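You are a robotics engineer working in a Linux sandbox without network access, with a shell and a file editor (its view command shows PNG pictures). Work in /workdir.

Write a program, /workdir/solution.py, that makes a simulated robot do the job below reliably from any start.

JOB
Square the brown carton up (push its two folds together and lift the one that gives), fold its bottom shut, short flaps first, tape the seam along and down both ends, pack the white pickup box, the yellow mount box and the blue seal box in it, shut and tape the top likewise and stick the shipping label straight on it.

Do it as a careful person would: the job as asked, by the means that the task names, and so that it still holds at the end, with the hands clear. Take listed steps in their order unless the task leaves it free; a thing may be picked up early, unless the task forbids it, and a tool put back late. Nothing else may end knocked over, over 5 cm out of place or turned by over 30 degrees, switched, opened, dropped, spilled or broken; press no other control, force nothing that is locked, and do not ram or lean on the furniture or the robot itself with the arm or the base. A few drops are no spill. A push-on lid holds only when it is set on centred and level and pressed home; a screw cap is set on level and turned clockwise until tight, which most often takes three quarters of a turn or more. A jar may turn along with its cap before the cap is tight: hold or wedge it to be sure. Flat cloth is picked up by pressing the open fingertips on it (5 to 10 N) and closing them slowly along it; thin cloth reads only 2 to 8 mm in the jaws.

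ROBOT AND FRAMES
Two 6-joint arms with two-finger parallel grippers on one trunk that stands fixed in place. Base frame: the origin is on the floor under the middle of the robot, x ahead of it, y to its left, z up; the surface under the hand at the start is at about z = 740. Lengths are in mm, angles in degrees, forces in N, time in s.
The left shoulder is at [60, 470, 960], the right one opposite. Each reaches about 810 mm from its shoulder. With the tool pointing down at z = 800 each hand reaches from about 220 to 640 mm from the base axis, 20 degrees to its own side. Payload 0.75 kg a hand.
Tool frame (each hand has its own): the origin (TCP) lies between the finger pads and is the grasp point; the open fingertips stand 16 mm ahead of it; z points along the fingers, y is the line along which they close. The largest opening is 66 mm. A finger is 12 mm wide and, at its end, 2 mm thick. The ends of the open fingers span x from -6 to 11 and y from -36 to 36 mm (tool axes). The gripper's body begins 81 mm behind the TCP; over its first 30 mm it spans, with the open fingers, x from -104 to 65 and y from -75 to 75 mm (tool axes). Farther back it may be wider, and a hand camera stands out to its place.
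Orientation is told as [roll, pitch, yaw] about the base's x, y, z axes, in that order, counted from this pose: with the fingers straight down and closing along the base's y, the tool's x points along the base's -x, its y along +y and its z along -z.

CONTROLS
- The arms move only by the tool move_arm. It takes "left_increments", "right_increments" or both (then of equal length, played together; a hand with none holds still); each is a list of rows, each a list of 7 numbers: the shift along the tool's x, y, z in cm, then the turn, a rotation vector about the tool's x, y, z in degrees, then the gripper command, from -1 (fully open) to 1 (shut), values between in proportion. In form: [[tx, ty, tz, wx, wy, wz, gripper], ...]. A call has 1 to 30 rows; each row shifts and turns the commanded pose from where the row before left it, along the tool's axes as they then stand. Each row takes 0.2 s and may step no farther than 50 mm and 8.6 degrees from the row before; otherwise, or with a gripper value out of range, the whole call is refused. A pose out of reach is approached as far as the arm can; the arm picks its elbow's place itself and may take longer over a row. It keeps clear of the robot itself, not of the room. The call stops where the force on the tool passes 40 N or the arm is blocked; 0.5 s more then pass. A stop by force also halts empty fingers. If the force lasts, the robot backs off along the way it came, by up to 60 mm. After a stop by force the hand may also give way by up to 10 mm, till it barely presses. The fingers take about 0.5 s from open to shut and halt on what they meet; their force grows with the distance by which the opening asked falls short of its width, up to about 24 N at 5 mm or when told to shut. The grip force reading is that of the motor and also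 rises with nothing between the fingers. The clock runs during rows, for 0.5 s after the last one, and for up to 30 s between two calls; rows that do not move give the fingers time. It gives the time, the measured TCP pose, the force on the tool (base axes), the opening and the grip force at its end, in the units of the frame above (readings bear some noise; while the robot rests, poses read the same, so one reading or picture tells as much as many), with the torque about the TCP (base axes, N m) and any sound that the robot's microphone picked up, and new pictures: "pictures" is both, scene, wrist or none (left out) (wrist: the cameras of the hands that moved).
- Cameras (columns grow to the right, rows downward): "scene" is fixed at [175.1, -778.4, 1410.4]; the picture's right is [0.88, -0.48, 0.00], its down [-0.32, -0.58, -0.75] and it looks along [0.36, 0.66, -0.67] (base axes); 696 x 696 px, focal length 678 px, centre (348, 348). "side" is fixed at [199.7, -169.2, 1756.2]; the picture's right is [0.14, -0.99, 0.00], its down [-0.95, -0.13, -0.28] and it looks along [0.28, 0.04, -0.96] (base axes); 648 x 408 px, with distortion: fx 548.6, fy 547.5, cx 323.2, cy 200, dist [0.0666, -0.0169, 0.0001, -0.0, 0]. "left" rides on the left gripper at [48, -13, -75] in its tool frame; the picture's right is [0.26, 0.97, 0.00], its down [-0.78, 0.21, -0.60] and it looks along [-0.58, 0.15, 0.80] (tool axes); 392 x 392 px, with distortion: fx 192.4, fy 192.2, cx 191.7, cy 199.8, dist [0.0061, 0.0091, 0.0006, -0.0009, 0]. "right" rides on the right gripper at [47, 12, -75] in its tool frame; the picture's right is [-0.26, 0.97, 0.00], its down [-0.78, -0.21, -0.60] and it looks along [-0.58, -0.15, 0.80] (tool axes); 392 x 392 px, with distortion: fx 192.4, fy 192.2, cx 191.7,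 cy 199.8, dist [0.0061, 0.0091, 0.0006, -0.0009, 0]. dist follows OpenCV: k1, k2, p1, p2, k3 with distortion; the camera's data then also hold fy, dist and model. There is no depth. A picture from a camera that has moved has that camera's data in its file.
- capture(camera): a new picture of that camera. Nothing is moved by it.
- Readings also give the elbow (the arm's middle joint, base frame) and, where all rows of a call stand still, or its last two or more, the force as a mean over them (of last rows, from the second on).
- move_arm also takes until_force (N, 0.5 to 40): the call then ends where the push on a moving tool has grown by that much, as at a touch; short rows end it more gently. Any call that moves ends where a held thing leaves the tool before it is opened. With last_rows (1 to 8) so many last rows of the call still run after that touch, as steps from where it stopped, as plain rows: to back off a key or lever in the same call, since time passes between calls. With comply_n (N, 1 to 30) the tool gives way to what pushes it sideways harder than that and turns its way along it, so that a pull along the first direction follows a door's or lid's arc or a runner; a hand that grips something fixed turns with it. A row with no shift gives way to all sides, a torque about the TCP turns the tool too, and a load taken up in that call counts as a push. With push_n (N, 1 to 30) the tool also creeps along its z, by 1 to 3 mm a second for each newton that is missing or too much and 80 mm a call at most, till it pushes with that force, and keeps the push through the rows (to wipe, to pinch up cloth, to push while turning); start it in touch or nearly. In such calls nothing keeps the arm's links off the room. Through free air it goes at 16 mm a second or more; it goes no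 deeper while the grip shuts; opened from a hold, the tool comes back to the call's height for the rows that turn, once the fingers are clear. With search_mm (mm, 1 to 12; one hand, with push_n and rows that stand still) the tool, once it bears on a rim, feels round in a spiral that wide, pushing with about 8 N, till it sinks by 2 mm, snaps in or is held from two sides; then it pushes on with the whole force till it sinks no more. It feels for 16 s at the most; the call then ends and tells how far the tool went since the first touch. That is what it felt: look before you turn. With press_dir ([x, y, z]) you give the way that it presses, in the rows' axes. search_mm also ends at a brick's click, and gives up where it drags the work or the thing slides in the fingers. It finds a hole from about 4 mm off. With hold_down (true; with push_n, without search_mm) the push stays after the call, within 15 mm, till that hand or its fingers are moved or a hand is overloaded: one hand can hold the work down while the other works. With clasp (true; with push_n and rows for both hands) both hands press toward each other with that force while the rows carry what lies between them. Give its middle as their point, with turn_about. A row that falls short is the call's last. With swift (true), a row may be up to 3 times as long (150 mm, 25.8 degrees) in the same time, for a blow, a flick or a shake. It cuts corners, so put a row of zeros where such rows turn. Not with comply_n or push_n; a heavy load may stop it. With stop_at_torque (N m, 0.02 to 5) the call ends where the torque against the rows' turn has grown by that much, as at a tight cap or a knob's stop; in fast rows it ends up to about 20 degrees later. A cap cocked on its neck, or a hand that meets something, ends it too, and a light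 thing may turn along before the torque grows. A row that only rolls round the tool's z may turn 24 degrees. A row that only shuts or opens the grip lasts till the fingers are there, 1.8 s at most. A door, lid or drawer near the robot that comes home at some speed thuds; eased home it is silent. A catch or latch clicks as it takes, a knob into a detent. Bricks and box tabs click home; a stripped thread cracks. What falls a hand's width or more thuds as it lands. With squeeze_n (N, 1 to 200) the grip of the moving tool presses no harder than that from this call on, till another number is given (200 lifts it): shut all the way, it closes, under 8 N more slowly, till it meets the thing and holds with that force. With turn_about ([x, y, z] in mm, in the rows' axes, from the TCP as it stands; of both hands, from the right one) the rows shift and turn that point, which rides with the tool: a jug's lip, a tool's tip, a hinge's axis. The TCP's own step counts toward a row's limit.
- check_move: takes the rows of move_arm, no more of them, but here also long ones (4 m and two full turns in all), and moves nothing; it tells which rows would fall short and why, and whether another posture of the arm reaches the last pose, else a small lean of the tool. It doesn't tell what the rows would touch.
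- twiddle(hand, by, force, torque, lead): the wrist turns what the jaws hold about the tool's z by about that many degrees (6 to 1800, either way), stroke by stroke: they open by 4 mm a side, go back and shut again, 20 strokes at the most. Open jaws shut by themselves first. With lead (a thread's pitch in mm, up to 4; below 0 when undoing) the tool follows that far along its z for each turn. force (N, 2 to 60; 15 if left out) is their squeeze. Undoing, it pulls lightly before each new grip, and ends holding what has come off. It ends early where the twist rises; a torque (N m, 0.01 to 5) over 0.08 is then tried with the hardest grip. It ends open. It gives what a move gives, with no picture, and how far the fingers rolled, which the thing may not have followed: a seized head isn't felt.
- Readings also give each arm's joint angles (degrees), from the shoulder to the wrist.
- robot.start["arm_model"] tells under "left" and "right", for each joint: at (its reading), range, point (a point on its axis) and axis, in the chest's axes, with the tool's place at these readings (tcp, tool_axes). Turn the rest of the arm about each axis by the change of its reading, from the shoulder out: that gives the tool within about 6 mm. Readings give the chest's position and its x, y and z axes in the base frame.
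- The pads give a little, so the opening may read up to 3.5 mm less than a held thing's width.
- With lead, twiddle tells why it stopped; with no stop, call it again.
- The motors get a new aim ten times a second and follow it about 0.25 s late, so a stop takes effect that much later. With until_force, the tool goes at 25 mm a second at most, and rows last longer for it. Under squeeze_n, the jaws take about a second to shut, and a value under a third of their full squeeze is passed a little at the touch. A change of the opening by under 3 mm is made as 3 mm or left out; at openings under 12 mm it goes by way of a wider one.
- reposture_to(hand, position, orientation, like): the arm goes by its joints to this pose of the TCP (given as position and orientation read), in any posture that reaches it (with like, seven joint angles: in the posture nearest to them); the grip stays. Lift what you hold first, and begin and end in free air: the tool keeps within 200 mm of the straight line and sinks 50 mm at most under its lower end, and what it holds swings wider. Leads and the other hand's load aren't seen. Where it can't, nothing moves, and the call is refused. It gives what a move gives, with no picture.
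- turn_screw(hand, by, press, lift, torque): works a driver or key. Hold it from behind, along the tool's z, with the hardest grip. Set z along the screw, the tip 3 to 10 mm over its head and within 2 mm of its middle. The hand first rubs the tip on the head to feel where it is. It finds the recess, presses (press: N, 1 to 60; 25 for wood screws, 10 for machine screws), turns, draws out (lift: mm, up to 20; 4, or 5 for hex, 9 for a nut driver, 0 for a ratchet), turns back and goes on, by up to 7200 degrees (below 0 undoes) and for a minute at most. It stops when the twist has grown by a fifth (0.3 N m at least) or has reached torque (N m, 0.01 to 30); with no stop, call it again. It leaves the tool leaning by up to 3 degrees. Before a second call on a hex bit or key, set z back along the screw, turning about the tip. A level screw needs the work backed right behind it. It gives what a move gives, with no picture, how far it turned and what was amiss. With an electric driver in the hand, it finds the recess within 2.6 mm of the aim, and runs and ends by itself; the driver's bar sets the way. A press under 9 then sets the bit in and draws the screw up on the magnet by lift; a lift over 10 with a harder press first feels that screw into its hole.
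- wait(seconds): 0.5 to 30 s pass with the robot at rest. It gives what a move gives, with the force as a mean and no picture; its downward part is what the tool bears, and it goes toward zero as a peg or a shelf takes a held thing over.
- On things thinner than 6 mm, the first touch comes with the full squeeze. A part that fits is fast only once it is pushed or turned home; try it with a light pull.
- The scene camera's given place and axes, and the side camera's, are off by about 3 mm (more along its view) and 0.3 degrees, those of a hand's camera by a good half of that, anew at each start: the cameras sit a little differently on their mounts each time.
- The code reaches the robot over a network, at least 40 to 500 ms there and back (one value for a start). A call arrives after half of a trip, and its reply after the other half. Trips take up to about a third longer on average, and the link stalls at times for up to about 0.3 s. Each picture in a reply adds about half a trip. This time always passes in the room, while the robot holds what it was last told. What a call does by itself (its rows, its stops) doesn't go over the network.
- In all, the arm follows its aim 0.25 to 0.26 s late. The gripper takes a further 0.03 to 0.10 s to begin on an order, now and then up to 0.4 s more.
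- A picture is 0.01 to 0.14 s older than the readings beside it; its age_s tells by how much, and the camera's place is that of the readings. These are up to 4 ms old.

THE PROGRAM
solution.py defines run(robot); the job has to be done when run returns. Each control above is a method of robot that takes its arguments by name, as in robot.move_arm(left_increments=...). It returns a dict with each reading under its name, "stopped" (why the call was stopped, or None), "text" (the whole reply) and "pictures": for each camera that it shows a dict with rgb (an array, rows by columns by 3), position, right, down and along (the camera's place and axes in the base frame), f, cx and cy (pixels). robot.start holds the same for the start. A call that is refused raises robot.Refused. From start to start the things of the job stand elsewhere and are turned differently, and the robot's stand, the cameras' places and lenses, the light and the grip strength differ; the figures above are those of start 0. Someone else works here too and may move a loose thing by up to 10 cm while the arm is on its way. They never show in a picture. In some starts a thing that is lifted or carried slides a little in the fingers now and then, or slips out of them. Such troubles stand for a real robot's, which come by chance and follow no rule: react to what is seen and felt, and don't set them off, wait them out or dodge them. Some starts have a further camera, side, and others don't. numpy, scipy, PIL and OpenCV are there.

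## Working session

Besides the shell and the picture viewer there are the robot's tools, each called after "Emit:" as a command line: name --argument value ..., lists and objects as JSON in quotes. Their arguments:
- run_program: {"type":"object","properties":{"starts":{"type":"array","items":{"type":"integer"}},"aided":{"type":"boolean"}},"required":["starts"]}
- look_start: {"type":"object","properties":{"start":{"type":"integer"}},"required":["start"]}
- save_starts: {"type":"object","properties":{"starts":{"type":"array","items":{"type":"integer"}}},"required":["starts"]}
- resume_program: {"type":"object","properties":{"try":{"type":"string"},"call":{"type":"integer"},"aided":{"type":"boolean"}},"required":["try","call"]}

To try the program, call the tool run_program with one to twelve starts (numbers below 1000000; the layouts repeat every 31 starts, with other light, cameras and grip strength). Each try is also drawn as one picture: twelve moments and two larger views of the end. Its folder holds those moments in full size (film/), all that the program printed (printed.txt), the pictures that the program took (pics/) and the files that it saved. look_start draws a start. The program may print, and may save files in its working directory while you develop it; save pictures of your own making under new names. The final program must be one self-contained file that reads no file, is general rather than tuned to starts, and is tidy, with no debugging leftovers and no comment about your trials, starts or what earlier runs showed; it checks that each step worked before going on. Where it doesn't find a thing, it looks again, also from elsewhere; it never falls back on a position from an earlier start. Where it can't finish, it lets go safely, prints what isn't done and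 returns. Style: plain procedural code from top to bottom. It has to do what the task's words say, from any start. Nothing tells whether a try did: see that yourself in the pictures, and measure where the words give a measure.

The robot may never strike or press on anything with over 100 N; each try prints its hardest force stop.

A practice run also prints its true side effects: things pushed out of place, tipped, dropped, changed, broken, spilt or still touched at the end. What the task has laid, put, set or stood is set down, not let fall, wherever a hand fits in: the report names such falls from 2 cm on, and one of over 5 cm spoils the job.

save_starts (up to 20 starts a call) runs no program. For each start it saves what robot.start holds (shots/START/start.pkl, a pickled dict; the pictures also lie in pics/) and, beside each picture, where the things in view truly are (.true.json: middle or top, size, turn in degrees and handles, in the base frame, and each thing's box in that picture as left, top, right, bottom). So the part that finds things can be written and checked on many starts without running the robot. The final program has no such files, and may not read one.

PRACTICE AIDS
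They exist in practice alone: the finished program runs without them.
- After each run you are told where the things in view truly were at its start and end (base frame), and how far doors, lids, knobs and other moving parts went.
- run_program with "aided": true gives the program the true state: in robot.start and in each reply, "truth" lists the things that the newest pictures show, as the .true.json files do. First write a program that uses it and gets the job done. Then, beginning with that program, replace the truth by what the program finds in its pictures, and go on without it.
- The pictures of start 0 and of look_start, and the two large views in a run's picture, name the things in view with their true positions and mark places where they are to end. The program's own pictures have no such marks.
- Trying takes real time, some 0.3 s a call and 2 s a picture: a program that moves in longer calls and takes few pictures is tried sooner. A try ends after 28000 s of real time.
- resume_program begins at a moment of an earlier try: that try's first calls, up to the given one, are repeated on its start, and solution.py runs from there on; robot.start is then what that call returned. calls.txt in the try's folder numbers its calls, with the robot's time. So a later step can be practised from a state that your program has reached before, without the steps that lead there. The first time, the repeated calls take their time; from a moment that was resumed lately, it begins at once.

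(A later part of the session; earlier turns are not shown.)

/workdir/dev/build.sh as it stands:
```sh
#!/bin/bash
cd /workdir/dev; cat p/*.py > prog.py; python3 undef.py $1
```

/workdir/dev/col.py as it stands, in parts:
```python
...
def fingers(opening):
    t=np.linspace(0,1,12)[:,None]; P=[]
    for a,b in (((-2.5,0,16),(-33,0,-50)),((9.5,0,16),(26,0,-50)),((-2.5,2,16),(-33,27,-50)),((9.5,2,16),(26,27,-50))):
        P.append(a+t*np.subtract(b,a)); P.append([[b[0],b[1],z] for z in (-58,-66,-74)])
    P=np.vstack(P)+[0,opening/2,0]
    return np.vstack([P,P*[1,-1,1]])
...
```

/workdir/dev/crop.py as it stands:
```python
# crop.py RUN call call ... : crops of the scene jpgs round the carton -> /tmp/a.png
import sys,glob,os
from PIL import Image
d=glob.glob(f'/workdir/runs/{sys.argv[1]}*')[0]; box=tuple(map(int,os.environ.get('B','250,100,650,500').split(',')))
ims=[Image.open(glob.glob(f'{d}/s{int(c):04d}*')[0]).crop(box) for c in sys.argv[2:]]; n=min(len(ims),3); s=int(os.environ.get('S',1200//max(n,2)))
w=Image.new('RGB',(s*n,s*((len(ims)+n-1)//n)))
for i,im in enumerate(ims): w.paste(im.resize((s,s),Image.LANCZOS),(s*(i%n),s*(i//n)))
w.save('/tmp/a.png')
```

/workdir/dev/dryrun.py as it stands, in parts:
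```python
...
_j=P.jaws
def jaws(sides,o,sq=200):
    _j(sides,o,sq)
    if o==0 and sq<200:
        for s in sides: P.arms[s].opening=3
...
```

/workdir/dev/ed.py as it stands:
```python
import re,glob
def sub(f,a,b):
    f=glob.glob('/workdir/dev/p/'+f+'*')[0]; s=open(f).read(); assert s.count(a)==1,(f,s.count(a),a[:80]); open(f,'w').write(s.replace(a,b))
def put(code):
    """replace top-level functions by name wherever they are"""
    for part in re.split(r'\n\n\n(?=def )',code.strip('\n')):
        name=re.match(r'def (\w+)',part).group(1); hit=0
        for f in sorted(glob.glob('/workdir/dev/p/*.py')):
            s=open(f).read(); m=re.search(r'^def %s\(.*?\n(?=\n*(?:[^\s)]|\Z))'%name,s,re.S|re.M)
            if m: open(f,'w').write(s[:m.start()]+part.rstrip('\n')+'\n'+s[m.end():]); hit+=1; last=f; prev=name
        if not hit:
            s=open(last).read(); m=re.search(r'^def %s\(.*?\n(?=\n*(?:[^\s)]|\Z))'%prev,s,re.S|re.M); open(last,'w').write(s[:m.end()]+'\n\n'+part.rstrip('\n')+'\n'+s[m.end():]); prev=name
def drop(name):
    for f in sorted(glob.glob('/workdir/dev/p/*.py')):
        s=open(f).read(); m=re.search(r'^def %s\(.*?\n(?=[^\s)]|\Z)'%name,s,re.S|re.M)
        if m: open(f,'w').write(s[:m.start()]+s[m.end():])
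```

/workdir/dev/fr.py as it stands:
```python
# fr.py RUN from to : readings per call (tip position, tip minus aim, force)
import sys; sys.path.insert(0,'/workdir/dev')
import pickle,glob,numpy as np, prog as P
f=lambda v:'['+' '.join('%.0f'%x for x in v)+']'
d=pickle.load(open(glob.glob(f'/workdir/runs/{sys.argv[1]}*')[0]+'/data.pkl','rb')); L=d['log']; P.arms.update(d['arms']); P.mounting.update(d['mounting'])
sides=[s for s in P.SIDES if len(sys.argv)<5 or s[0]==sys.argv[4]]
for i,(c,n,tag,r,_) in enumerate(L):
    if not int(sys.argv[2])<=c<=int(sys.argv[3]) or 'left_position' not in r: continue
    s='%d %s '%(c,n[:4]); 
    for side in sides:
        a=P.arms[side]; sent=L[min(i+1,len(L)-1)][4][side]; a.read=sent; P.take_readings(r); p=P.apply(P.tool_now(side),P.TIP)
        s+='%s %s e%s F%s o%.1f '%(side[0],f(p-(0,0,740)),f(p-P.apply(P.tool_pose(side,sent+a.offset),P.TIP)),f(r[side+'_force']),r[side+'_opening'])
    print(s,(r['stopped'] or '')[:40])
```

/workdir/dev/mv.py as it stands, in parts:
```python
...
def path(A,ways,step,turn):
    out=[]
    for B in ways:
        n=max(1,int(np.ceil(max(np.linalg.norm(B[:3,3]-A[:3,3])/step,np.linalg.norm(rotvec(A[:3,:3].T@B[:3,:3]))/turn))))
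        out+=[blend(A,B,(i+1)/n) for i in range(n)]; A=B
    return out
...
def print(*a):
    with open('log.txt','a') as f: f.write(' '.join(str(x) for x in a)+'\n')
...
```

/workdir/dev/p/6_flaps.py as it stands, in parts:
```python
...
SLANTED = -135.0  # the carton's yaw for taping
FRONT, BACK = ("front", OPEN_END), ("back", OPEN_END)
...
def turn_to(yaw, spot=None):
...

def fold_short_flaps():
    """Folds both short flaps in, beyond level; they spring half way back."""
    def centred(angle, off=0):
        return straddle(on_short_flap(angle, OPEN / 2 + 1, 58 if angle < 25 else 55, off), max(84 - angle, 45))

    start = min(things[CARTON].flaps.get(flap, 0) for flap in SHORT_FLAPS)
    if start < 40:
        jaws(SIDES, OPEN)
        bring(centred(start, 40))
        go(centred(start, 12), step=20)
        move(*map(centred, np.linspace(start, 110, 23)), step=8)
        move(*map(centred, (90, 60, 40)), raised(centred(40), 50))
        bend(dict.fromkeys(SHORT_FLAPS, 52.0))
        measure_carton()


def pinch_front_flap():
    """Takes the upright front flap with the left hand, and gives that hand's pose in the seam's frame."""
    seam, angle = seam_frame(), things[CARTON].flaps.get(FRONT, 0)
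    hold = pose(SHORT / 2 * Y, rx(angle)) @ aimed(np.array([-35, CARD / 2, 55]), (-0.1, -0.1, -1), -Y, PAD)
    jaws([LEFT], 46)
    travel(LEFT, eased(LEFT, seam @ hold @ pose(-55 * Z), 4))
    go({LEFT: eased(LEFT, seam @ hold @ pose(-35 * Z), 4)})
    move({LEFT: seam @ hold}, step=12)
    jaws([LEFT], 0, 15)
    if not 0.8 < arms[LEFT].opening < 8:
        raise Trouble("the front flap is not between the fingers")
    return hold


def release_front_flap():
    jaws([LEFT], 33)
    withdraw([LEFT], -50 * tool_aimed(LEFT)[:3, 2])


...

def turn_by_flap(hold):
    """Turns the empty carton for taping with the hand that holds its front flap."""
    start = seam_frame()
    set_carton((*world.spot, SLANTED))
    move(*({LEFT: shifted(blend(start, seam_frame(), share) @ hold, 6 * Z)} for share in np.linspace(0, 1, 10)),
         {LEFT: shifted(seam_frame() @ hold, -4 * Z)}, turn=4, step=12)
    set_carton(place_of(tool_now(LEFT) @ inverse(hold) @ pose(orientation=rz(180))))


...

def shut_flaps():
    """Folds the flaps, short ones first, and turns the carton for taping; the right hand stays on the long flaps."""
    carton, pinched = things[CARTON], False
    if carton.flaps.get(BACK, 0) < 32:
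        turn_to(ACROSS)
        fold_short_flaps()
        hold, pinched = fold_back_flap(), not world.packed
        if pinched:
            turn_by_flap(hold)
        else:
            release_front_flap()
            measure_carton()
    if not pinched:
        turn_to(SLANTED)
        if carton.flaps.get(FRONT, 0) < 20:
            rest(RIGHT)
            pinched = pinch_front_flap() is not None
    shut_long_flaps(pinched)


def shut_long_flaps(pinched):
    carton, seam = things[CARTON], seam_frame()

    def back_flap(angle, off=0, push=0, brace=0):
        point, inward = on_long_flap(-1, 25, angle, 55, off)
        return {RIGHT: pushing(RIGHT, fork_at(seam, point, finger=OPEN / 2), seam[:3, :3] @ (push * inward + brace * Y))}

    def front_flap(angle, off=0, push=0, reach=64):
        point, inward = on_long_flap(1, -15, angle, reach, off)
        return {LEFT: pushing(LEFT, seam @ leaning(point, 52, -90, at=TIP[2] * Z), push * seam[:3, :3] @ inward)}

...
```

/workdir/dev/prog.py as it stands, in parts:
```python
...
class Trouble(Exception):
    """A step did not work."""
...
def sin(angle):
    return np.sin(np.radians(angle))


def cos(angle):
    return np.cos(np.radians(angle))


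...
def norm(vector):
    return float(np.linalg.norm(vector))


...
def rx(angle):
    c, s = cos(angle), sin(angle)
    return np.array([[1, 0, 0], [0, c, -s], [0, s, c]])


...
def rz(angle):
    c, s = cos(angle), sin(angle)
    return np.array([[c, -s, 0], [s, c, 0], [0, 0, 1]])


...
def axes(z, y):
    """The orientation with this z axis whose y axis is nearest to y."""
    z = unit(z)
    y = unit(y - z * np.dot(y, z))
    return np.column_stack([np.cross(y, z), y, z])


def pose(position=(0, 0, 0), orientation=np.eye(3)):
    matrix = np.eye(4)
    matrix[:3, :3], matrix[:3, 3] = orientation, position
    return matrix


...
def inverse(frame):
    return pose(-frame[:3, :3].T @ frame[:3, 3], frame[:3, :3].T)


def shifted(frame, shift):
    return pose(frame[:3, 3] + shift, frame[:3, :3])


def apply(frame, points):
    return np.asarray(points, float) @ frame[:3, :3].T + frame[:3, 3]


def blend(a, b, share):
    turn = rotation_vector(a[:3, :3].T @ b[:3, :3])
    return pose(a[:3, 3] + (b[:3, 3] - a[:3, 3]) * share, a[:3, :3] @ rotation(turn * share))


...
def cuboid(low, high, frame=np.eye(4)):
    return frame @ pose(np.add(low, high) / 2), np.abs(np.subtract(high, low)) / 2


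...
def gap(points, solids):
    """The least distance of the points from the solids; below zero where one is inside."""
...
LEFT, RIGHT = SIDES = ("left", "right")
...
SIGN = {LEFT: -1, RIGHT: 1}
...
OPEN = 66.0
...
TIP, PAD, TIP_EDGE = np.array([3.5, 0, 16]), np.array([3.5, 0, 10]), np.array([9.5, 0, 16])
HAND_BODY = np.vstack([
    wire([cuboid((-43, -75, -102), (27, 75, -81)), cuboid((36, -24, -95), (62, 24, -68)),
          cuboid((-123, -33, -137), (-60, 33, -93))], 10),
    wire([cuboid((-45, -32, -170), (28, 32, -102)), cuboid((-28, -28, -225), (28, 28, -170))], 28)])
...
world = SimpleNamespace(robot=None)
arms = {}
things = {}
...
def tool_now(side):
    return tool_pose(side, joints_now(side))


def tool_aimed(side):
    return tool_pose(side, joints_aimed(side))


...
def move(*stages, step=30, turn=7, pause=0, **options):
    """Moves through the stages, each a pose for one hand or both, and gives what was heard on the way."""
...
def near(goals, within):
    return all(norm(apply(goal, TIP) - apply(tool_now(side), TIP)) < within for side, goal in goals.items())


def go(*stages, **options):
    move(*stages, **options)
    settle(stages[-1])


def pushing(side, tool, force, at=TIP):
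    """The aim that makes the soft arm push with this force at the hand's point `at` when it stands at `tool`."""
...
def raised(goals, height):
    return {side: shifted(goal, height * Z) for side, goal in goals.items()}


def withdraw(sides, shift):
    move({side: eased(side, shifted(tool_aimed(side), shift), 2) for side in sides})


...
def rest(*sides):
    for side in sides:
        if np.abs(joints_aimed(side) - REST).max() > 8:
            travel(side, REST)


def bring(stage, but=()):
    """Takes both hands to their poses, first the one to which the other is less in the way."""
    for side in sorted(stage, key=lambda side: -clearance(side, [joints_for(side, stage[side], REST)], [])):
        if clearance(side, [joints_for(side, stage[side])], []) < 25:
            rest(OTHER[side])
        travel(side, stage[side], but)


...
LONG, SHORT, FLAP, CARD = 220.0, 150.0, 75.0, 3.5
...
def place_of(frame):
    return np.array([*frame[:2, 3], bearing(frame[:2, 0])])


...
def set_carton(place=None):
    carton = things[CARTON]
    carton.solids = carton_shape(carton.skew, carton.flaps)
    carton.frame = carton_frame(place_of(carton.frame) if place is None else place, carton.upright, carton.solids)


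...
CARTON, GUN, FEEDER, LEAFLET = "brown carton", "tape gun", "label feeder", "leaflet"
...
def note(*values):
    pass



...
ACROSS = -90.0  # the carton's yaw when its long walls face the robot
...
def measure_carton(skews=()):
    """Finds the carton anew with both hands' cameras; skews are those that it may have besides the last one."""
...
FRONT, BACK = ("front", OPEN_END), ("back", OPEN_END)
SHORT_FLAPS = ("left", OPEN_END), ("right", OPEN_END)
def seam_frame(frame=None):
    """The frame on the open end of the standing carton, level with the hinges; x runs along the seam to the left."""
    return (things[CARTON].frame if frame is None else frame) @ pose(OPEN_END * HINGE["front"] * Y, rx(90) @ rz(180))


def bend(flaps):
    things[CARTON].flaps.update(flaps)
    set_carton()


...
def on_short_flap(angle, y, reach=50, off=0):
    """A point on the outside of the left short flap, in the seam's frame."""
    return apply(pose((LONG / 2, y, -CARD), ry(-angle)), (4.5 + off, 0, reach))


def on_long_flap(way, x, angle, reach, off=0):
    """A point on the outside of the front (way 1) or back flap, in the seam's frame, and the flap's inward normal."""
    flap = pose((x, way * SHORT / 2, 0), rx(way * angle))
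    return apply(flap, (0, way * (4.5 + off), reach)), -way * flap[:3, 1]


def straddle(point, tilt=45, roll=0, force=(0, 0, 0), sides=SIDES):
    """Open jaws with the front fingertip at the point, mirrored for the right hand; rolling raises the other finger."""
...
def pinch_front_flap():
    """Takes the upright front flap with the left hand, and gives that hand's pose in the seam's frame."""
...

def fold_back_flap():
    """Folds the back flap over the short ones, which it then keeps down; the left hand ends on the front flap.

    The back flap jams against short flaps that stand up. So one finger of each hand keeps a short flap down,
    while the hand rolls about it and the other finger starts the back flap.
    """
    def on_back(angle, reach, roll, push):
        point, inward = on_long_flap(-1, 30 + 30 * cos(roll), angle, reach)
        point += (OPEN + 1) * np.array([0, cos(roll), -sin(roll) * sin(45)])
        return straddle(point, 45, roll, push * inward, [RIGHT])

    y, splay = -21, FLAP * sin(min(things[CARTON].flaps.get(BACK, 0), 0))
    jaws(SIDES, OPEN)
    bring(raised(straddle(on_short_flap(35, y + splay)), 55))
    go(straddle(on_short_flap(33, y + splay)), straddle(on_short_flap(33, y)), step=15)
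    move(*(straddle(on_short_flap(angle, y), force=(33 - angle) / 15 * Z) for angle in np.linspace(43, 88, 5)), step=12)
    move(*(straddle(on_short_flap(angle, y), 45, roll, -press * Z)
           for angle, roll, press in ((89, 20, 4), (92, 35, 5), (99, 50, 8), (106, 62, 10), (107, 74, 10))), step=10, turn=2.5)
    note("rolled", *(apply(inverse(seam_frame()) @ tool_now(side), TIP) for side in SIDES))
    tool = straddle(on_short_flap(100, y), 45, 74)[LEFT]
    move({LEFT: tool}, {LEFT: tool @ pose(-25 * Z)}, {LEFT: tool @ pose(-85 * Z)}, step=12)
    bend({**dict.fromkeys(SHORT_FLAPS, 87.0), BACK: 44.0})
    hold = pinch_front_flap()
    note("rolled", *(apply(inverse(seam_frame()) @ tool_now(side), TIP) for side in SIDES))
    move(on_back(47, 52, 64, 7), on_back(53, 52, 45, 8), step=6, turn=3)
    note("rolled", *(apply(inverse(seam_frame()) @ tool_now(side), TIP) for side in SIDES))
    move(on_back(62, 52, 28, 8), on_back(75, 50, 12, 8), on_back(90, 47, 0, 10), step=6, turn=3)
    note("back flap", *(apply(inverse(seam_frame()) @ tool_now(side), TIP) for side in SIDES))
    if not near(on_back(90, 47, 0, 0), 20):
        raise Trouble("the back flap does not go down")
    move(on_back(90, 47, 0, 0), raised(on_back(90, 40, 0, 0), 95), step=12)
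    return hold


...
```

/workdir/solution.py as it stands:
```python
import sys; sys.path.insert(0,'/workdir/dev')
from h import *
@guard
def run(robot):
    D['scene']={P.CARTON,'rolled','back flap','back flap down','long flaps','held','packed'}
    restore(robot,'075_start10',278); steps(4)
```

```bash
cd /workdir/dev
cat > /tmp/e.py <<'E'
from ed import *
sub('1_0','''def jaws(sides''','''def follow(loads, lags, tries=3, **options):
    """Takes each hand to its pose, pushing with its force; lags sums up what the hands fall short sideways."""
    for _ in range(tries):
        move({side: pushing(side, shifted(tool, lags.setdefault(side, 0 * Z)), force) for side, (tool, force) in loads.items()},
             **options)
        misses = {side: (apply(tool, TIP) - apply(tool_now(side), TIP)) * (1, 1, 0) for side, (tool, _) in loads.items()}
        note("follow", *misses.values(), *lags.values())
        for side, miss in misses.items():
            lag = lags[side] + 0.8 * miss
            lags[side] = lag / max(1, norm(lag) / 40)
        if max(map(norm, misses.values())) < 4:
            return


def jaws(sides''')
put('''
def fold_back_flap():
    """Folds the back flap over the short ones, which it then keeps down; the left hand ends on the front flap.

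    The back flap jams against short flaps that stand up. So one finger of each hand keeps a short flap down,
    while the hand rolls about it and the other finger starts the back flap.
    """
    def on_back(angle, reach, roll):
        point, inward = on_long_flap(-1, 48 - roll / 2.7, angle, reach)
        point += (OPEN + 1) * np.array([sin(roll) * cos(45), cos(roll), -sin(roll) * sin(45)])
        return straddle(point, 45, roll, sides=[RIGHT])[RIGHT], 8 * seam[:3, :3] @ inward

    seam, y, splay = seam_frame(), -21, FLAP * sin(min(things[CARTON].flaps.get(BACK, 0), 0))
    jaws(SIDES, OPEN)
    bring(raised(straddle(on_short_flap(35, y + splay)), 55))
    go(straddle(on_short_flap(33, y + splay)), straddle(on_short_flap(33, y)), step=15)
    move(*(straddle(on_short_flap(angle, y), force=(33 - angle) / 15 * Z) for angle in np.linspace(43, 88, 5)), step=12)
    move(*(straddle(on_short_flap(angle, y), 45, roll, -press * Z)
           for angle, roll, press in ((89, 20, 4), (92, 35, 5), (99, 50, 8), (106, 62, 10), (107, 74, 10))), step=10, turn=2.5)
    tool = straddle(on_short_flap(100, y), 45, 74)[LEFT]
    move({LEFT: tool}, {LEFT: tool @ pose(-25 * Z)}, {LEFT: tool @ pose(-85 * Z)}, step=12)
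    bend({**dict.fromkeys(SHORT_FLAPS, 87.0), BACK: 44.0})
    hold, lags = pinch_front_flap(), {}
    for stage in ((45, 60, 66), (50, 62, 52), (56, 62, 40), (64, 60, 28), (76, 54, 14), (90, 47, 0)):
        tool, force = on_back(*stage)
        follow({LEFT: (seam @ hold, -0.7 * force * (1, 1, 0)), RIGHT: (tool, force)}, lags, step=7, turn=3)
        note("rolled", *(apply(inverse(seam) @ tool_now(side), TIP) for side in SIDES))
    if not near({RIGHT: tool}, 14):
        raise Trouble("the back flap does not go down")
    move({LEFT: seam @ hold, RIGHT: tool}, step=7)
    move(raised({RIGHT: on_back(90, 40, 0)[0]}, 95), step=12)
    return hold
''')
E
PYTHONPATH=. python3 /tmp/e.py; ./build.sh;  python3 dryrun.py 10 2>&1 | tail -5; sed -i "s/'075_start10',278/'079_start10',299/" ../solution.py; cat dryrun.py | head -40
```

```text
10 ok sim 1367 cpu 15 227 [378.   3.] [ 392. -182.  -87.] [ 405. -105.  -90.] 0
    travel right 3 [ 16.  13. 119.  33.   0.  55.]
# whole job on the kinematic mock with perfect perception
import os; os.environ['OMP_NUM_THREADS']=os.environ['OPENBLAS_NUM_THREADS']='1'
import sys,traceback,time,numpy as np,cv2,pickle
from mock import *
np.set_printoptions(suppress=True,precision=0,linewidth=200)
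EDGE={0:328,8:328,30:285}
def fake(n):
    T=lay.truth(n)
    def find():
        P.things[P.CARTON]=P.SimpleNamespace(upright=False,skew=P.FLAT,flaps={}); f=lay.flat_truth(T); P.set_carton(f)
        for k in lay.NAMES:
            F=lay.frame(T,k)
            if F is None and k==P.GUN: F=P.on_table(600,280,-85)
            if F is not None: P.things[k]=P.SimpleNamespace(frame=F,solids=P.SHAPES[k])
        e=EDGE.get(n,min(f[0]-165,250)); P.world.table=T.get('edge',np.array([[e,-650],[880,-650],[880,500],[e,500]],np.float32)); P.world.home_of_gun=P.things[P.GUN].frame
    P.STEPS[0]=('find',find)
P.snapshot=lambda s:None
P.locate=lambda name,*a,**k:P.things[name].frame
P.fit_carton=lambda *a,**k:True
P.gripping=lambda *a:True
_j=P.jaws
def jaws(sides,o,sq=200):
    _j(sides,o,sq)
    if o==0 and sq<200:
        for s in sides: P.arms[s].opening=3
P.jaws=jaws
_m=P.move
P.move=lambda *a,**k:_m(*a,**k)+'rip'
P.pushing=lambda side,tool,force,at=None:tool
import warnings; warnings.simplefilter('ignore')
_r=P.orders_for
LOW={}
def rows_for(side,poses):
    q=P.arms[side].sent; fn=next(f.name for f in traceback.extract_stack()[::-1] if f.name not in('rows_for','move','go','<lambda>','<dictcomp>','settle','jaws','withdraw'))
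    for T in poses:
        q=P.joints_for(side,T,q)
        if q is None: break
        m=min(P.margin(q),abs(q[4])+3)
        if m<LOW.get((fn,side),(99,))[0]: LOW[fn,side]=(m,q)
        if m<0: print('   joints',side,q); break
```

```bash
cd /workdir; sed -i "s/'079_start10',299/'075_start10',278/" solution.py
```

```text
(no output)
```

Emit:
resume_program --try "075_start10" --call 278 --aided true

```text
start 10: the program ran to its end; ended at 568 s after 60 calls; force stops 1, the hardest at 40 N; side effects: pack carton right bottom is still touched; pack carton front bottom is still touched; picture: runs/080_start10/film.png
truly, at the start (base frame, mm): white pickup box middle [309.0, -508.0, 757.0], turned -71.0 degrees; brown carton inside top [344.0, -109.0, 818.0], turned -87.0 degrees; yellow mount box middle [366.0, 218.0, 760.0], turned 34.0 degrees; blue seal box middle [341.0, 96.0, 755.0], turned -35.0 degrees; shipping label middle [568.0, -398.0, 815.0], turned -95.0 degrees; brown carton left bottom flap middle [302.0, -76.0, 748.0], turned to 0.0 degrees (shut 90.0, open 0.0); brown carton left wall middle [387.0, -72.0, 748.0], turned to 2.0 degrees (shut 90.0, open 0.0); brown carton front bottom flap middle [300.0, -111.0, 742.0], turned to 0.0 degrees (shut 90.0, open 0.0); brown carton left top flap middle [471.0, -67.0, 748.0], turned to 0.0 degrees (shut 90.0, open 0.0); brown carton front top flap middle [477.0, -102.0, 742.0], turned to 0.0 degrees (shut 90.0, open 0.0); brown carton back wall middle [396.0, -256.0, 751.0], turned to 178.0 degrees (shut 90.0, open 0.0); brown carton back bottom flap middle [307.0, -261.0, 751.0], turned to 0.0 degrees (shut 90.0, open 0.0); brown carton back top flap middle [484.0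, -252.0, 751.0], turned to 0.0 degrees (shut 90.0, open 0.0); label feeder middle [594.0, -400.0, 777.0], turned -95.0 degrees; red tape gun middle [549.0, 230.0, 769.0], turned -78.0 degrees
truly, at the end (base frame, mm): brown carton middle [314.0, 25.0, 867.0], turned -86.0 degrees; white pickup box middle [309.0, -508.0, 757.0], turned -71.0 degrees; brown carton inside top [391.0, 30.0, 911.0], turned -86.0 degrees; yellow mount box middle [368.0, 339.0, 760.0], turned 34.0 degrees; blue seal box middle [287.0, 398.0, 755.0], turned -34.0 degrees; shipping label middle [568.0, -398.0, 815.0], turned -95.0 degrees; brown carton right bottom flap middle [398.0, -49.0, 901.0], turned to 108.4 degrees (shut 90.0, open 0.0); brown carton front bottom flap middle [313.0, 25.0, 956.0], turned to -2.3 degrees (shut 90.0, open 0.0); brown carton right wall middle [399.0, -85.0, 866.0], turned to 87.3 degrees (shut 90.0, open 0.0); brown carton back bottom flap middle [453.0, 27.0, 953.0], turned to 22.6 degrees (shut 90.0, open 0.0); brown carton back wall middle [468.0, 29.0, 867.0], turned to 92.7 degrees (shut 90.0, open 0.0); brown carton right top flap middle [398.0, -84.0, 782.0], turned to -0.0 degrees (shut 90.0, open 0.0); brown carton left bottom flap middle [385.0, 101.0, 923.0], turned to 76.7 degrees (shut 90.0, open 0.0); brown carton front top flap middle [314.0, 26.0, 778.0], turned to -0.8 degrees (shut 90.0, open 0.0); brown carton back top flap middle [467.0, 29.0, 778.0], turned to 1.6 degrees (shut 90.0, open 0.0); brown carton left wall middle [384.0, 139.0, 867.0], turned to 87.3 degrees (shut 90.0, open 0.0)
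truly, parts that move: brown carton left bottom flap turns from 90 (shut) to 0 (open) degrees: 0 at the start, -0.1 to 108.2 on the way, 76.7 at the end; brown carton left wall turns from 90 (shut) to 0 (open) degrees: 2 at the start, 2 to 90.3 on the way, 87.3 at the end; brown carton front bottom flap turns from 90 (shut) to 0 (open) degrees: 0 at the start, -5.2 to 4.4 on the way, -2.3 at the end; brown carton left top flap turns from 90 (shut) to 0 (open) degrees: 0 at the start, 0 to 0 on the way, 0 at the end; brown carton front top flap turns from 90 (shut) to 0 (open) degrees: 0 at the start, -1 to 7.4 on the way, -0.8 at the end; brown carton back wall turns from 90 (shut) to 0 (open) degrees: 178 at the start, 89.7 to 178 on the way, 92.7 at the end; brown carton back bottom flap turns from 90 (shut) to 0 (open) degrees: 0 at the start, 0 to 50 on the way, 22.6 at the end; brown carton back top flap turns from 90 (shut) to 0 (open) degrees: 0 at the start, -2.3 to 2.5 on the way, 1.6 at the end
```

```bash
cd /workdir; W=130 dev/l 080_start10 . 90 | tail -n +5
```

```text
298 504 >> fold_back_flap
317 548 follow [13 4 0] [-7 5 0] [0 0 0] [0 0 0]
318 549 follow [11 4 0] [-7 5 0] [10 3 0] [-5 4 0]
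319 550 follow [8 3 0] [-7 4 0] [19 6 0] [-11 8 0]
319 550 rolled [-39 84 47] [-48 -26 19]
320 550 scene rolled true [371 -4 -90] z866 sk88 bB39 fB3 lB83 rB94
321 552 follow [9 4 0] [-6 3 0] [25 9 0] [-16 11 0]
322 552 follow [8 4 0] [-4 2 0] [33 12 0] [-21 14 0]
323 554 follow [3 2 0] [-0 -1 0] [37 15 0] [-24 16 0]
323 554 rolled [-38 79 47] [-44 -8 22]
324 554 scene rolled true [375 -3 -91] z866 sk88 bB50 fB4 lB85 rB89
325 556 follow [-25 -12 0] [18 -8 0] [37 15 0] [-25 15 0]
326 557 follow [-22 -11 0] [19 -8 0] [17 6 0] [-10 8 0]
327 559 follow [-12 -5 0] [7 -2 0] [-1 -3 0] [5 2 0]
327 559 rolled [-31 64 47] [-44 8 15]
328 559 scene rolled true [397 5 -90] z867 sk87 bB25 fB-4 lB78 rB93
329 560 follow [-11 -6 0] [-3 0 0] [-10 -7 0] [10 -0 0]
330 561 follow [-10 -5 0] [-2 1 0] [-19 -12 0] [7 0 0]
331 562 follow [-9 -5 0] [-2 2 0] [-27 -16 0] [6 1 0]
331 562 rolled [-31 67 47] [-48 6 13]
332 562 scene rolled true [395 6 -90] z867 sk87 bB24 fB-5 lB78 rB93
333 564 follow [-8 -6 0] [-12 12 0] [-34 -20 0] [4 3 0]
334 565 follow [-10 -8 0] [-15 12 0] [-34 -20 0] [-5 12 0]
335 566 follow [-10 -8 0] [-16 12 0] [-34 -21 0] [-17 22 0]
335 566 rolled [-27 66 47] [-58 -7 5]
336 566 scene rolled true [392 17 -85] z866 sk87 bB23 fB-4 lB77 rB100
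337 568 STOP stopped in row 5 (left hand): the force on the tool passed its limit at 40 N (the readings are from 
337 568 ERROR [('run', 6), ('steps', 79), ('shut_and_tape', 1711), ('shut_flaps', 1586), ('fold_back_flap', 1558), ('follow', 404)
338 568 scene error true [391 27 -86] z867 sk87 bB23 fB-2 lB77 rB108 bT2
338 568 end, real 149 s, cpu 2
```

```bash
cd /workdir; ls runs/050_start10 runs/048_start10 | tr '\n' ' '; cut -c1-210 runs/050_start10/log.txt | head -24; cut -c1-210 runs/048_start10/log.txt | head -20;  python3 dev/fr.py 080_start10 315 326; python3 dev/crop.py 080_start10 320 324 328
```

```text
runs/048_start10: calls.txt film film.png log.pkl log.txt pics printed.txt solution.py  runs/050_start10: calls.txt film film.png log.pkl log.txt pics printed.txt solution.py K [386.2  -8.5 866.2] u [-0.71, -0.7, -0.0] v [0.0, -0.0, -1.0] res 0.6 theta 87.4
a15 t=216.1 l p=[321.  37. 988.] e=[ 7. -1.  0.] F=[-8. 11.  1.] o=0.0 r p=[458. -11. 936.] e=[-35.  19. -33.] F=[ -5. -14.  19.] o=65.7
K [385.5  -8.1 866.2] u [-0.71, -0.7, -0.0] v [0.0, 0.0, -1.0] res 0.4 theta 87.4
 carton [336.0, 45.0, 866.0] -135.0 90 bB=90.1 fB=14.3 lB=89.8 rB=89.8 bT=-0.9 lT=1.3 lW=87.4 rW=87.4 back [439.0, -68.0, 866.0]
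a30 t=217.3 l p=[332.  25. 981.] e=[ 6.  0. -0.] F=[-8. 10.  4.] o=0.0 r p=[458. -11. 936.] e=[-32.  17. -33.] F=[ -4. -11.  18.] o=65.7
K [385.3  -8.3 866.2] u [-0.71, -0.71, -0.0] v [0.0, 0.0, -1.0] res 0.6 theta 87.4
 carton [335.0, 45.0, 866.0] -135.0 90 bB=90.1 fB=29.3 lB=89.8 rB=89.8 bT=-1.0 lT=1.3 lW=87.4 rW=87.4 back [439.0, -68.0, 866.0]
a45 t=218.6 l p=[342.  15. 971.] e=[ 5.  0. -2.] F=[-7.  9.  5.] o=0.0 r p=[458. -11. 936.] e=[-28.  13. -33.] F=[ -6. -11.  19.] o=65.7
K [385.   -8.3 866.2] u [-0.71, -0.71, -0.0] v [0.0, 0.0, -1.0] res 0.4 theta 87.4
 carton [335.0, 45.0, 866.0] -135.0 90 bB=90.1 fB=45.9 lB=89.8 rB=89.8 bT=-1.1 lT=1.3 lW=87.4 rW=87.4 back [439.0, -68.0, 866.0]
a60 t=219.8 l p=[349.   8. 958.] e=[ 5. -0. -4.] F=[-6.  9.  6.] o=0.0 r p=[458. -11. 936.] e=[-23.   9. -33.] F=[ 2. -5. 20.] o=65.7
K [385.7  -8.4 866.2] u [-0.71, -0.71, -0.0] v [0.0, -0.0, -1.0] res 0.6 theta 87.4
 carton [335.0, 45.0, 866.0] -135.0 90 bB=90.1 fB=63.4 lB=89.8 rB=89.8 bT=-1.0 lT=1.3 lW=87.4 rW=87.4 back [440.0, -68.0, 866.0]
down t=221.9 l p=[353.   5. 934.] e=[ -5.   7. -24.] F=[ 0. -2. 12.] o=0.0 r p=[459. -11. 936.] e=[ -9.   0. -25.] F=[-5. -6. 15.] o=65.7
K [386.   -8.8 866.2] u [-0.71, -0.71, -0.0] v [0.0, 0.0, -1.0] res 0.4 theta 87.4
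 carton [336.0, 44.0, 866.0] -135.0 90 bB=90.3 fB=90.3 lB=90.0 rB=90.0 bT=-0.8 lT=1.3 lW=87.4 rW=87.4 back [440.0, -69.0, 866.0]
over t=224.5 l p=[353.   5. 933.] e=[ -5.   6. -24.] F=[-0. -2. 12.] o=0.0 r p=[434.  21. 941.] e=[-8.  5.  2.] F=[9. 5. 3.] o=65.9
K [379.7  -2.6 866. ] u [-0.71, -0.71, -0.0] v [0.0, -0.0, -1.0] res 0.5 theta 87.5
 carton [329.0, 50.0, 866.0] -135.0 90 bB=83.6 fB=90.3 lB=90.0 rB=90.0 bT=-1.8 lT=1.3 lW=87.5 rW=87.5 back [434.0, -62.0, 866.0]
held t=227.5 l p=[299.  44. 982.] e=[-4.  2.  5.] F=[ 4. -8. -3.] o=0.0 r p=[433.  21. 936.] e=[ -9.  -3. -29.] F=[-3. -5. 15.] o=65.9
K [379.1  -2.3 866. ] u [-0.71, -0.71, -0.0] v [0.0, -0.0, -1.0] res 0.4 theta 87.5
 carton [329.0, 51.0, 866.0] -135.0 90 bB=90.0 fB=90.3 lB=90.0 rB=90.0 bT=-2.0 lT=1.3 lW=87.5 rW=87.5 back [433.0, -62.0, 866.0]
gun t=248.2 l p=[ 460.  338. 1076.] e=[-3.  2. 16.] F=[ 4. -2. -9.] o=21.7 r p=[433.  21. 936.] e=[ -9.  -3. -29.] F=[ 0. -2. 17.] o=65.9
K [379.2  -2.3 866. ] u [-0.7, -0.71, -0.0] v [0.0, -0.0, -1.0] res 0.4 theta 87.4
K [365.    4.9 866.3] u [-0.0, -1.0, 0.0] v [0.0, -0.0, -1.0] res 0.6 theta 87.7
turned t=193.4 l p=[303.  21. 973.] e=[1. 2. 5.] F=[  6. -12.   5.] o=2.7 r p=[ 330. -330. 1048.] e=[-0.  0.  2.] F=[4. 2. 0.] o=65.9
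K [387.  -10.  866.9] u [-0.71, -0.7, 0.0] v [0.01, -0.01, -1.0] res 0.5 theta 87.7
 carton [337.0, 44.0, 866.0] -136.0 90 bB=27.1 fB=-3.3 lB=79.7 rB=87.9 fT=0.7 lW=87.7 rW=87.7 back [441.0, -70.0, 867.0]
near t=199.6 l p=[302.  22. 973.] e=[1. 2. 5.] F=[ 2. -8.  2.] o=2.7 r p=[486. -41. 992.] e=[ 0. -1.  6.] F=[-1.  1. -1.] o=65.9
K [386.7  -9.8 867. ] u [-0.71, -0.7, 0.0] v [0.01, -0.01, -1.0] res 0.5 theta 87.7
 carton [337.0, 44.0, 866.0] -136.0 90 bB=27.0 fB=-3.3 lB=79.7 rB=87.9 fT=0.7 lW=87.7 rW=87.7 back [440.0, -70.0, 868.0]
half t=201.8 l p=[302.  22. 973.] e=[1. 2. 5.] F=[ 4. -6.  3.] o=2.7 r p=[465. -18. 964.] e=[-19.  13.  -3.] F=[13.  5.  6.] o=65.4
K [386.1  -8.8 866.3] u [-0.71, -0.7, -0.0] v [0.0, 0.0, -1.0] res 0.6 theta 87.4
 carton [336.0, 45.0, 866.0] -135.0 90 bB=55.5 fB=-3.3 lB=85.7 rB=88.8 fT=2.2 lT=1.3 lW=87.4 rW=87.4 back [440.0, -69.0, 866.0]
down t=203.9 l p=[302.  22. 973.] e=[1. 1. 5.] F=[ 3. -6.  1.] o=2.7 r p=[459. -11. 936.] e=[ -9.  -1. -25.] F=[ 7.  4. 18.] o=65.7
K [386.2  -8.5 866.3] u [-0.71, -0.7, -0.0] v [0.0, 0.0, -1.0] res 0.6 theta 87.4
 carton [336.0, 45.0, 866.0] -135.0 90 bB=90.0 fB=-3.3 lB=89.7 rB=89.7 fT=2.3 lT=1.3 lW=87.4 rW=87.4 back [440.0, -69.0, 866.0]
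near t=212.1 l p=[296.  48. 974.] e=[ 1. -1.  1.] F=[-2.  3.  0.] o=0.0 r p=[459. -11. 936.] e=[ -9.  -1. -25.] F=[-0. -3. 14.] o=65.7
K [386.2  -8.5 866.3] u [-0.71, -0.7, -0.0] v [0.0, 0.0, -1.0] res 0.6 theta 87.4
 carton [336.0, 45.0, 866.0] -135.0 90 bB=90.0 fB=-1.1 lB=89.7 rB=89.7 fT=2.3 lT=1.3 lW=87.4 rW=87.4 back [440.0, -69.0, 866.0]
half t=214.4 l p=[322.  13. 960.] e=[11.  1.  2.] F=[-10.  13.   5.] o=0.0 r p=[475. -27. 935.] e=[-25.  15. -23.] F=[ 2. -6. 16.] o=65.7
K [401.5 -25.  865.5] u [-0.69, -0.72, -0.0] v [-0.01, 0.01, -1.0] res 0.5 theta 87.4
 carton [350.0, 27.0, 866.0] -134.0 91 bB=90.3 fB=14.3 lB=90.0 rB=90.0 bT=13.4 fT=-0.7 lT=1.3 lW=87.4 rW=87.4 back [457.0, -84.0, 865.0]
down t=216.6 l p=[328.  -4. 923.] e=[ 13.   9. -13.] F=[-11.  11.  14.] o=0.0 r p=[487. -39. 933.] e=[-37.  26. -22.] F=[ 5. -7. 15.] o=65.0
315 move l [302 -31 229] e[-1 0 4] F[0 -1 5] o46.1 r [414 -40 184] e[11 -2 17] F[6 2 8] o65.9  
316 move l [292 -34 223] e[-11 -3 -2] F[-9 16 -1] o3.4 r [415 -41 184] e[12 -3 17] F[6 2 6] o65.9  
317 move l [290 -35 223] e[-30 -12 -3] F[-8 3 0] o3.6 r [405 -45 194] e[25 -14 4] F[16 7 -1] o65.9  
318 move l [292 -36 223] e[-38 -15 -3] F[-6 -9 9] o3.8 r [405 -45 194] e[31 -18 5] F[20 6 0] o65.9  
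319 move l [294 -35 223] e[-44 -18 -3] F[-13 6 -2] o3.9 r [405 -43 195] e[37 -20 5] F[20 5 0] o65.9  
321 move l [293 -36 223] e[-50 -21 -3] F[-13 4 -1] o4.1 r [392 -45 198] e[40 -21 7] F[21 5 0] o65.9  
322 move l [295 -35 223] e[-55 -24 -2] F[-21 17 -5] o4.2 r [391 -44 198] e[43 -22 7] F[23 6 0] o65.9  
323 move l [300 -34 223] e[-55 -25 -3] F[-18 12 -5] o4.3 r [386 -40 198] e[43 -21 7] F[20 6 2] o65.9  
325 move l [327 -20 223] e[-25 -10 -3] F[-9 4 -2] o6.6 r [359 -34 191] e[23 -11 2] F[16 7 -3] o65.2  
326 move l [325 -21 224] e[-8 -1 -2] F[2 -7 0] o6.9 r [358 -34 191] e[7 -5 2] F[-6 -9 1] o65.8  
```

View /tmp/a.png

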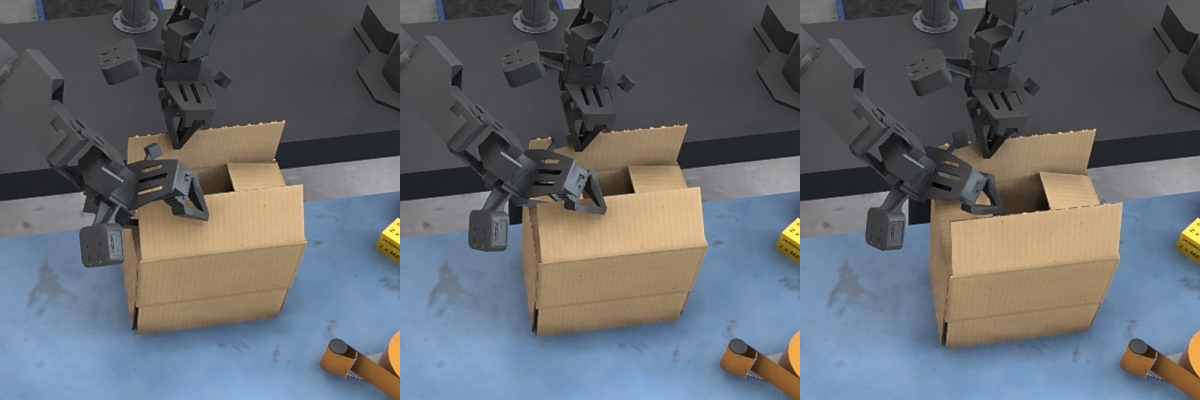

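```bash
cd /workdir
cat > /tmp/g.py <<'E'
import sys; sys.path.insert(0,'/workdir/dev')
from prog import *
def tool(x,inner,z,roll,tilt,o,way=1):
    R = axes((-way * sin(tilt), 0, -cos(tilt)), way * Y) @ rz(-way * roll)
    return pose(np.array([way*x,inner,z]) - R @ (0, -way * (o / 2 + 1), TIP[2]),R)
def dense():
    pts=[]
    for s in np.linspace(0,1,45):
        z=16-66*s
        for x in np.linspace(-2.5-30.5*s,9.5+16.5*s,11):
            for y in (0,1+12*s,2+25*s): pts.append((x,y,z))
    return np.array(pts)
F0=dense()
wall=[cuboid((110,-75,-100),(113.5,75,0)),cuboid((-113,75,-100),(113,78.5,0))]
def show(x,inner,roll,o,tilt,zmin=-3):
    F=F0+Y*o/2
    for z in np.arange(10,zmin-1,-1.):
        T=tool(x,inner,z,roll,tilt,o); P=apply(T,np.vstack([F,F*(1,-1,1),HAND_BODY]))
        if gap(P,wall)<0.3: break
    outer,inn=apply(T,F),apply(T,F*(1,-1,1))
    res=[]
    for p in (outer,inn):
        hit=[a for a in range(-20,100) if gap(p,[cuboid((-107,0,0),(107,CARD,FLAP),pose((0,SHORT/2,0),rx(a)))])<0.7]
        res.append((min(hit),max(hit)) if hit else None)
    a=res[0][1] if res[0] else 0
    loc=apply(inverse(pose((0,SHORT/2,0),rx(a))),outer); loc=loc[(abs(loc[:,0])<107)&(loc[:,2]<75)&(loc[:,2]>0)]
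    c=loc[loc[:,1].argmin()] if len(loc) else [0,0,0]
    print((x,inner,roll,o),'z',z,'back>=',a,'<=',res[1][0] if res[1] else None,'contact x,reach',round(c[0]),round(c[2]))
for tilt,x in ((50,82),(56,80)):
  print('tilt',tilt)
  for st in [(0,66),(20,66),(30,66),(45,66),(60,66),(70,66),(70,45),(70,30),(70,20),(70,12),(85,30),(85,20),(85,12)]: show(x,23,*st,tilt)
E
python3 /tmp/g.py
```

```text
tilt 50
(82, 23, 0, 66) z -3.0 back>= -13 <= 47 contact x,reach 107 49
(82, 23, 20, 66) z -3.0 back>= 1 <= 52 contact x,reach 101 74
(82, 23, 30, 66) z -3.0 back>= 7 <= 55 contact x,reach 90 74
(82, 23, 45, 66) z -3.0 back>= 22 <= 61 contact x,reach 47 40
(82, 23, 60, 66) z -3.0 back>= 35 <= 66 contact x,reach 42 52
(82, 23, 70, 66) z -3.0 back>= 42 <= 68 contact x,reach 39 61
(82, 23, 70, 45) z -3.0 back>= 58 <= 68 contact x,reach 52 56
(82, 23, 70, 30) z -3.0 back>= 70 <= 68 contact x,reach 61 55
(82, 23, 70, 20) z -3.0 back>= 80 <= 68 contact x,reach 70 44
(82, 23, 70, 12) z -3.0 back>= 88 <= 68 contact x,reach 75 45
(82, 23, 85, 30) z -3.0 back>= 73 <= 63 contact x,reach 62 62
(82, 23, 85, 20) z -3.0 back>= 81 <= 63 contact x,reach 68 61
(82, 23, 85, 12) z -3.0 back>= 86 <= 63 contact x,reach 73 61
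tilt 56
(80, 23, 0, 66) z -3.0 back>= -15 <= 51 contact x,reach 107 43
(80, 23, 20, 66) z 0.0 back>= 1 <= 54 contact x,reach 106 74
(80, 23, 30, 66) z 0.0 back>= 7 <= 57 contact x,reach 95 75
(80, 23, 45, 66) z 0.0 back>= 19 <= 61 contact x,reach 50 46
(80, 23, 60, 66) z -1.0 back>= 31 <= 66 contact x,reach 45 58
(80, 23, 70, 66) z -2.0 back>= 39 <= 70 contact x,reach 43 65
(80, 23, 70, 45) z -2.0 back>= 55 <= 70 contact x,reach 54 58
(80, 23, 70, 30) z -2.0 back>= 68 <= 70 contact x,reach 62 56
(80, 23, 70, 20) z -2.0 back>= 77 <= 70 contact x,reach 69 44
(80, 23, 70, 12) z -2.0 back>= 85 <= 70 contact x,reach 74 46
(80, 23, 85, 30) z -3.0 back>= 72 <= 67 contact x,reach 62 63
(80, 23, 85, 20) z -3.0 back>= 79 <= 67 contact x,reach 68 61
(80, 23, 85, 12) z -3.0 back>= 86 <= 67 contact x,reach 73 49
```

```bash
cd /workdir/dev; cat > /tmp/e.py <<'E'
from ed import *
drop('follow'); drop('fold_back_flap'); drop('release_front_flap'); drop('turn_by_flap'); drop('shut_flaps')
put('''
def straddle(point, tilt, roll=0, press=0):
    """The front fingertips are at the point, mirrored for the right hand; rolling raises the other fingers."""
    stage, seam = {}, seam_frame()
    for side in SIDES:
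        way = SIGN[side]
        orientation = axes((way * sin(tilt), 0, -cos(tilt)), -way * Y) @ rz(-way * roll)
        finger = np.array([0, -way * (arms[side].jaws / 2 + 1), TIP[2]])
        stage[side] = pushing(side, seam @ pose(point * (-way, 1, 1) - orientation @ finger, orientation), -press * Z, finger)
    return stage


def start_back_flap():
    """Bends the back flap over the short ones, far enough for it to keep them down.

    It jams against short flaps that stand up. So one finger of each hand keeps a short flap down,
    while the hand rolls about that finger and the other one shuts on the back flap.
    """
    def on_short(angle, roll=0, press=0, y=-23):
        return straddle(on_short_flap(angle, y, 30), 54, roll, press)

    wide = -23 + FLAP * sin(min(things[CARTON].flaps.get(BACK, 0), 0))
    jaws(SIDES, OPEN)
    bring(raised(on_short(30, y=wide), 70))
    go(raised(on_short(30, y=wide), 5), on_short(30), step=15)
    move(*(on_short(angle, 0, (angle - 30) / 6) for angle in range(40, 91, 10)), step=8)
    move(*(on_short(92, roll, 13) for roll in range(10, 71, 10)), step=10, turn=2.6)
    note("rolled", *(apply(inverse(seam_frame()) @ tool_now(side), TIP) for side in SIDES))
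    for opening, press in ((56, 13), (46, 13), (36, 13), (28, 13), (22, 13), (40, 10), (OPEN, 5)):
        for arm in arms.values():
            arm.jaws = opening
        move(on_short(92, 70, press))
        if opening == 22:
            note("back flap", *(apply(inverse(seam_frame()) @ tool_now(side), TIP) for side in SIDES))
    stage = on_short(85, 70)
    move(stage, *({side: tool @ pose(-back * Z) for side, tool in stage.items()} for back in (20, 70)), step=12)
    bend({**dict.fromkeys(SHORT_FLAPS, 85.0), BACK: 32.0})
    measure_carton()
''')
s=open('p/6_flaps.py').read()
a=s.index('def start_back_flap'); b=s.index('def fold_short_flaps'); c=s.index('def pinch_front_flap')
s=s[:a]+s[b:c]+s[a:b]+s[c:]
open('p/6_flaps.py','w').write(s)
sub('6_','''def shut_long_flaps(pinched):
    carton, seam = things[CARTON], seam_frame()
''','''def shut_long_flaps():
    """Turns the carton for taping and folds its long flaps; the right hand stays on them."""
    carton = things[CARTON]
    pinched = carton.flaps.get(FRONT, 0) < 20
    if world.packed or not pinched:
        turn_to(SLANTED)
    rest(RIGHT)
    if pinched:
        hold, start = pinch_front_flap(), seam_frame()
        if not world.packed:
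            set_carton((*world.spot, SLANTED))
            move(*({LEFT: shifted(blend(start, seam_frame(), share) @ hold, 6 * Z)} for share in np.linspace(0, 1, 10)),
                 {LEFT: shifted(seam_frame() @ hold, -4 * Z)}, turn=4, step=12)
        set_carton(place_of(tool_now(LEFT) @ inverse(hold) @ pose(orientation=rz(180))))
    seam = seam_frame()
''')
sub('6_','''        release_front_flap()
''','''        jaws([LEFT], 33)
        withdraw([LEFT], -50 * tool_aimed(LEFT)[:3, 2])
''')
sub('7_','''    shut_flaps()
''','''    if things[CARTON].flaps.get(BACK, 0) < 26:
        turn_to(ACROSS)
        fold_short_flaps()
        start_back_flap()
    shut_long_flaps()
''')
E
PYTHONPATH=. python3 /tmp/e.py; sed -i 's/fold_back_flap/start_back_flap/' h.py; ./build.sh;  python3 dryrun.py 10 2>&1 | tail -5; grep -n "^def " p/6_flaps.py
```

```text
10 ok sim 1344 cpu 14 227 [378.   3.] [ 392. -182.  -87.] [ 405. -105.  -90.] 0
    travel right 3 [ 16.  13. 119.  33.   0.  55.]
10:def seam_frame(frame=None):
15:def bend(flaps):
20:def clasp(frame, lean, out=0, push=0):
30:def swing(goal):
52:def turn_to(yaw, spot=None):
62:def on_short_flap(angle, y, reach=50, off=0):
67:def on_long_flap(way, x, angle, reach, off=0):
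73:def straddle(point, tilt, roll=0, press=0):
84:def fold_short_flaps():
100:def start_back_flap():
128:def pinch_front_flap():
142:def fork_at(seam, point, towards=55, tilt=45, finger=0):
146:def shut_long_flaps():
```

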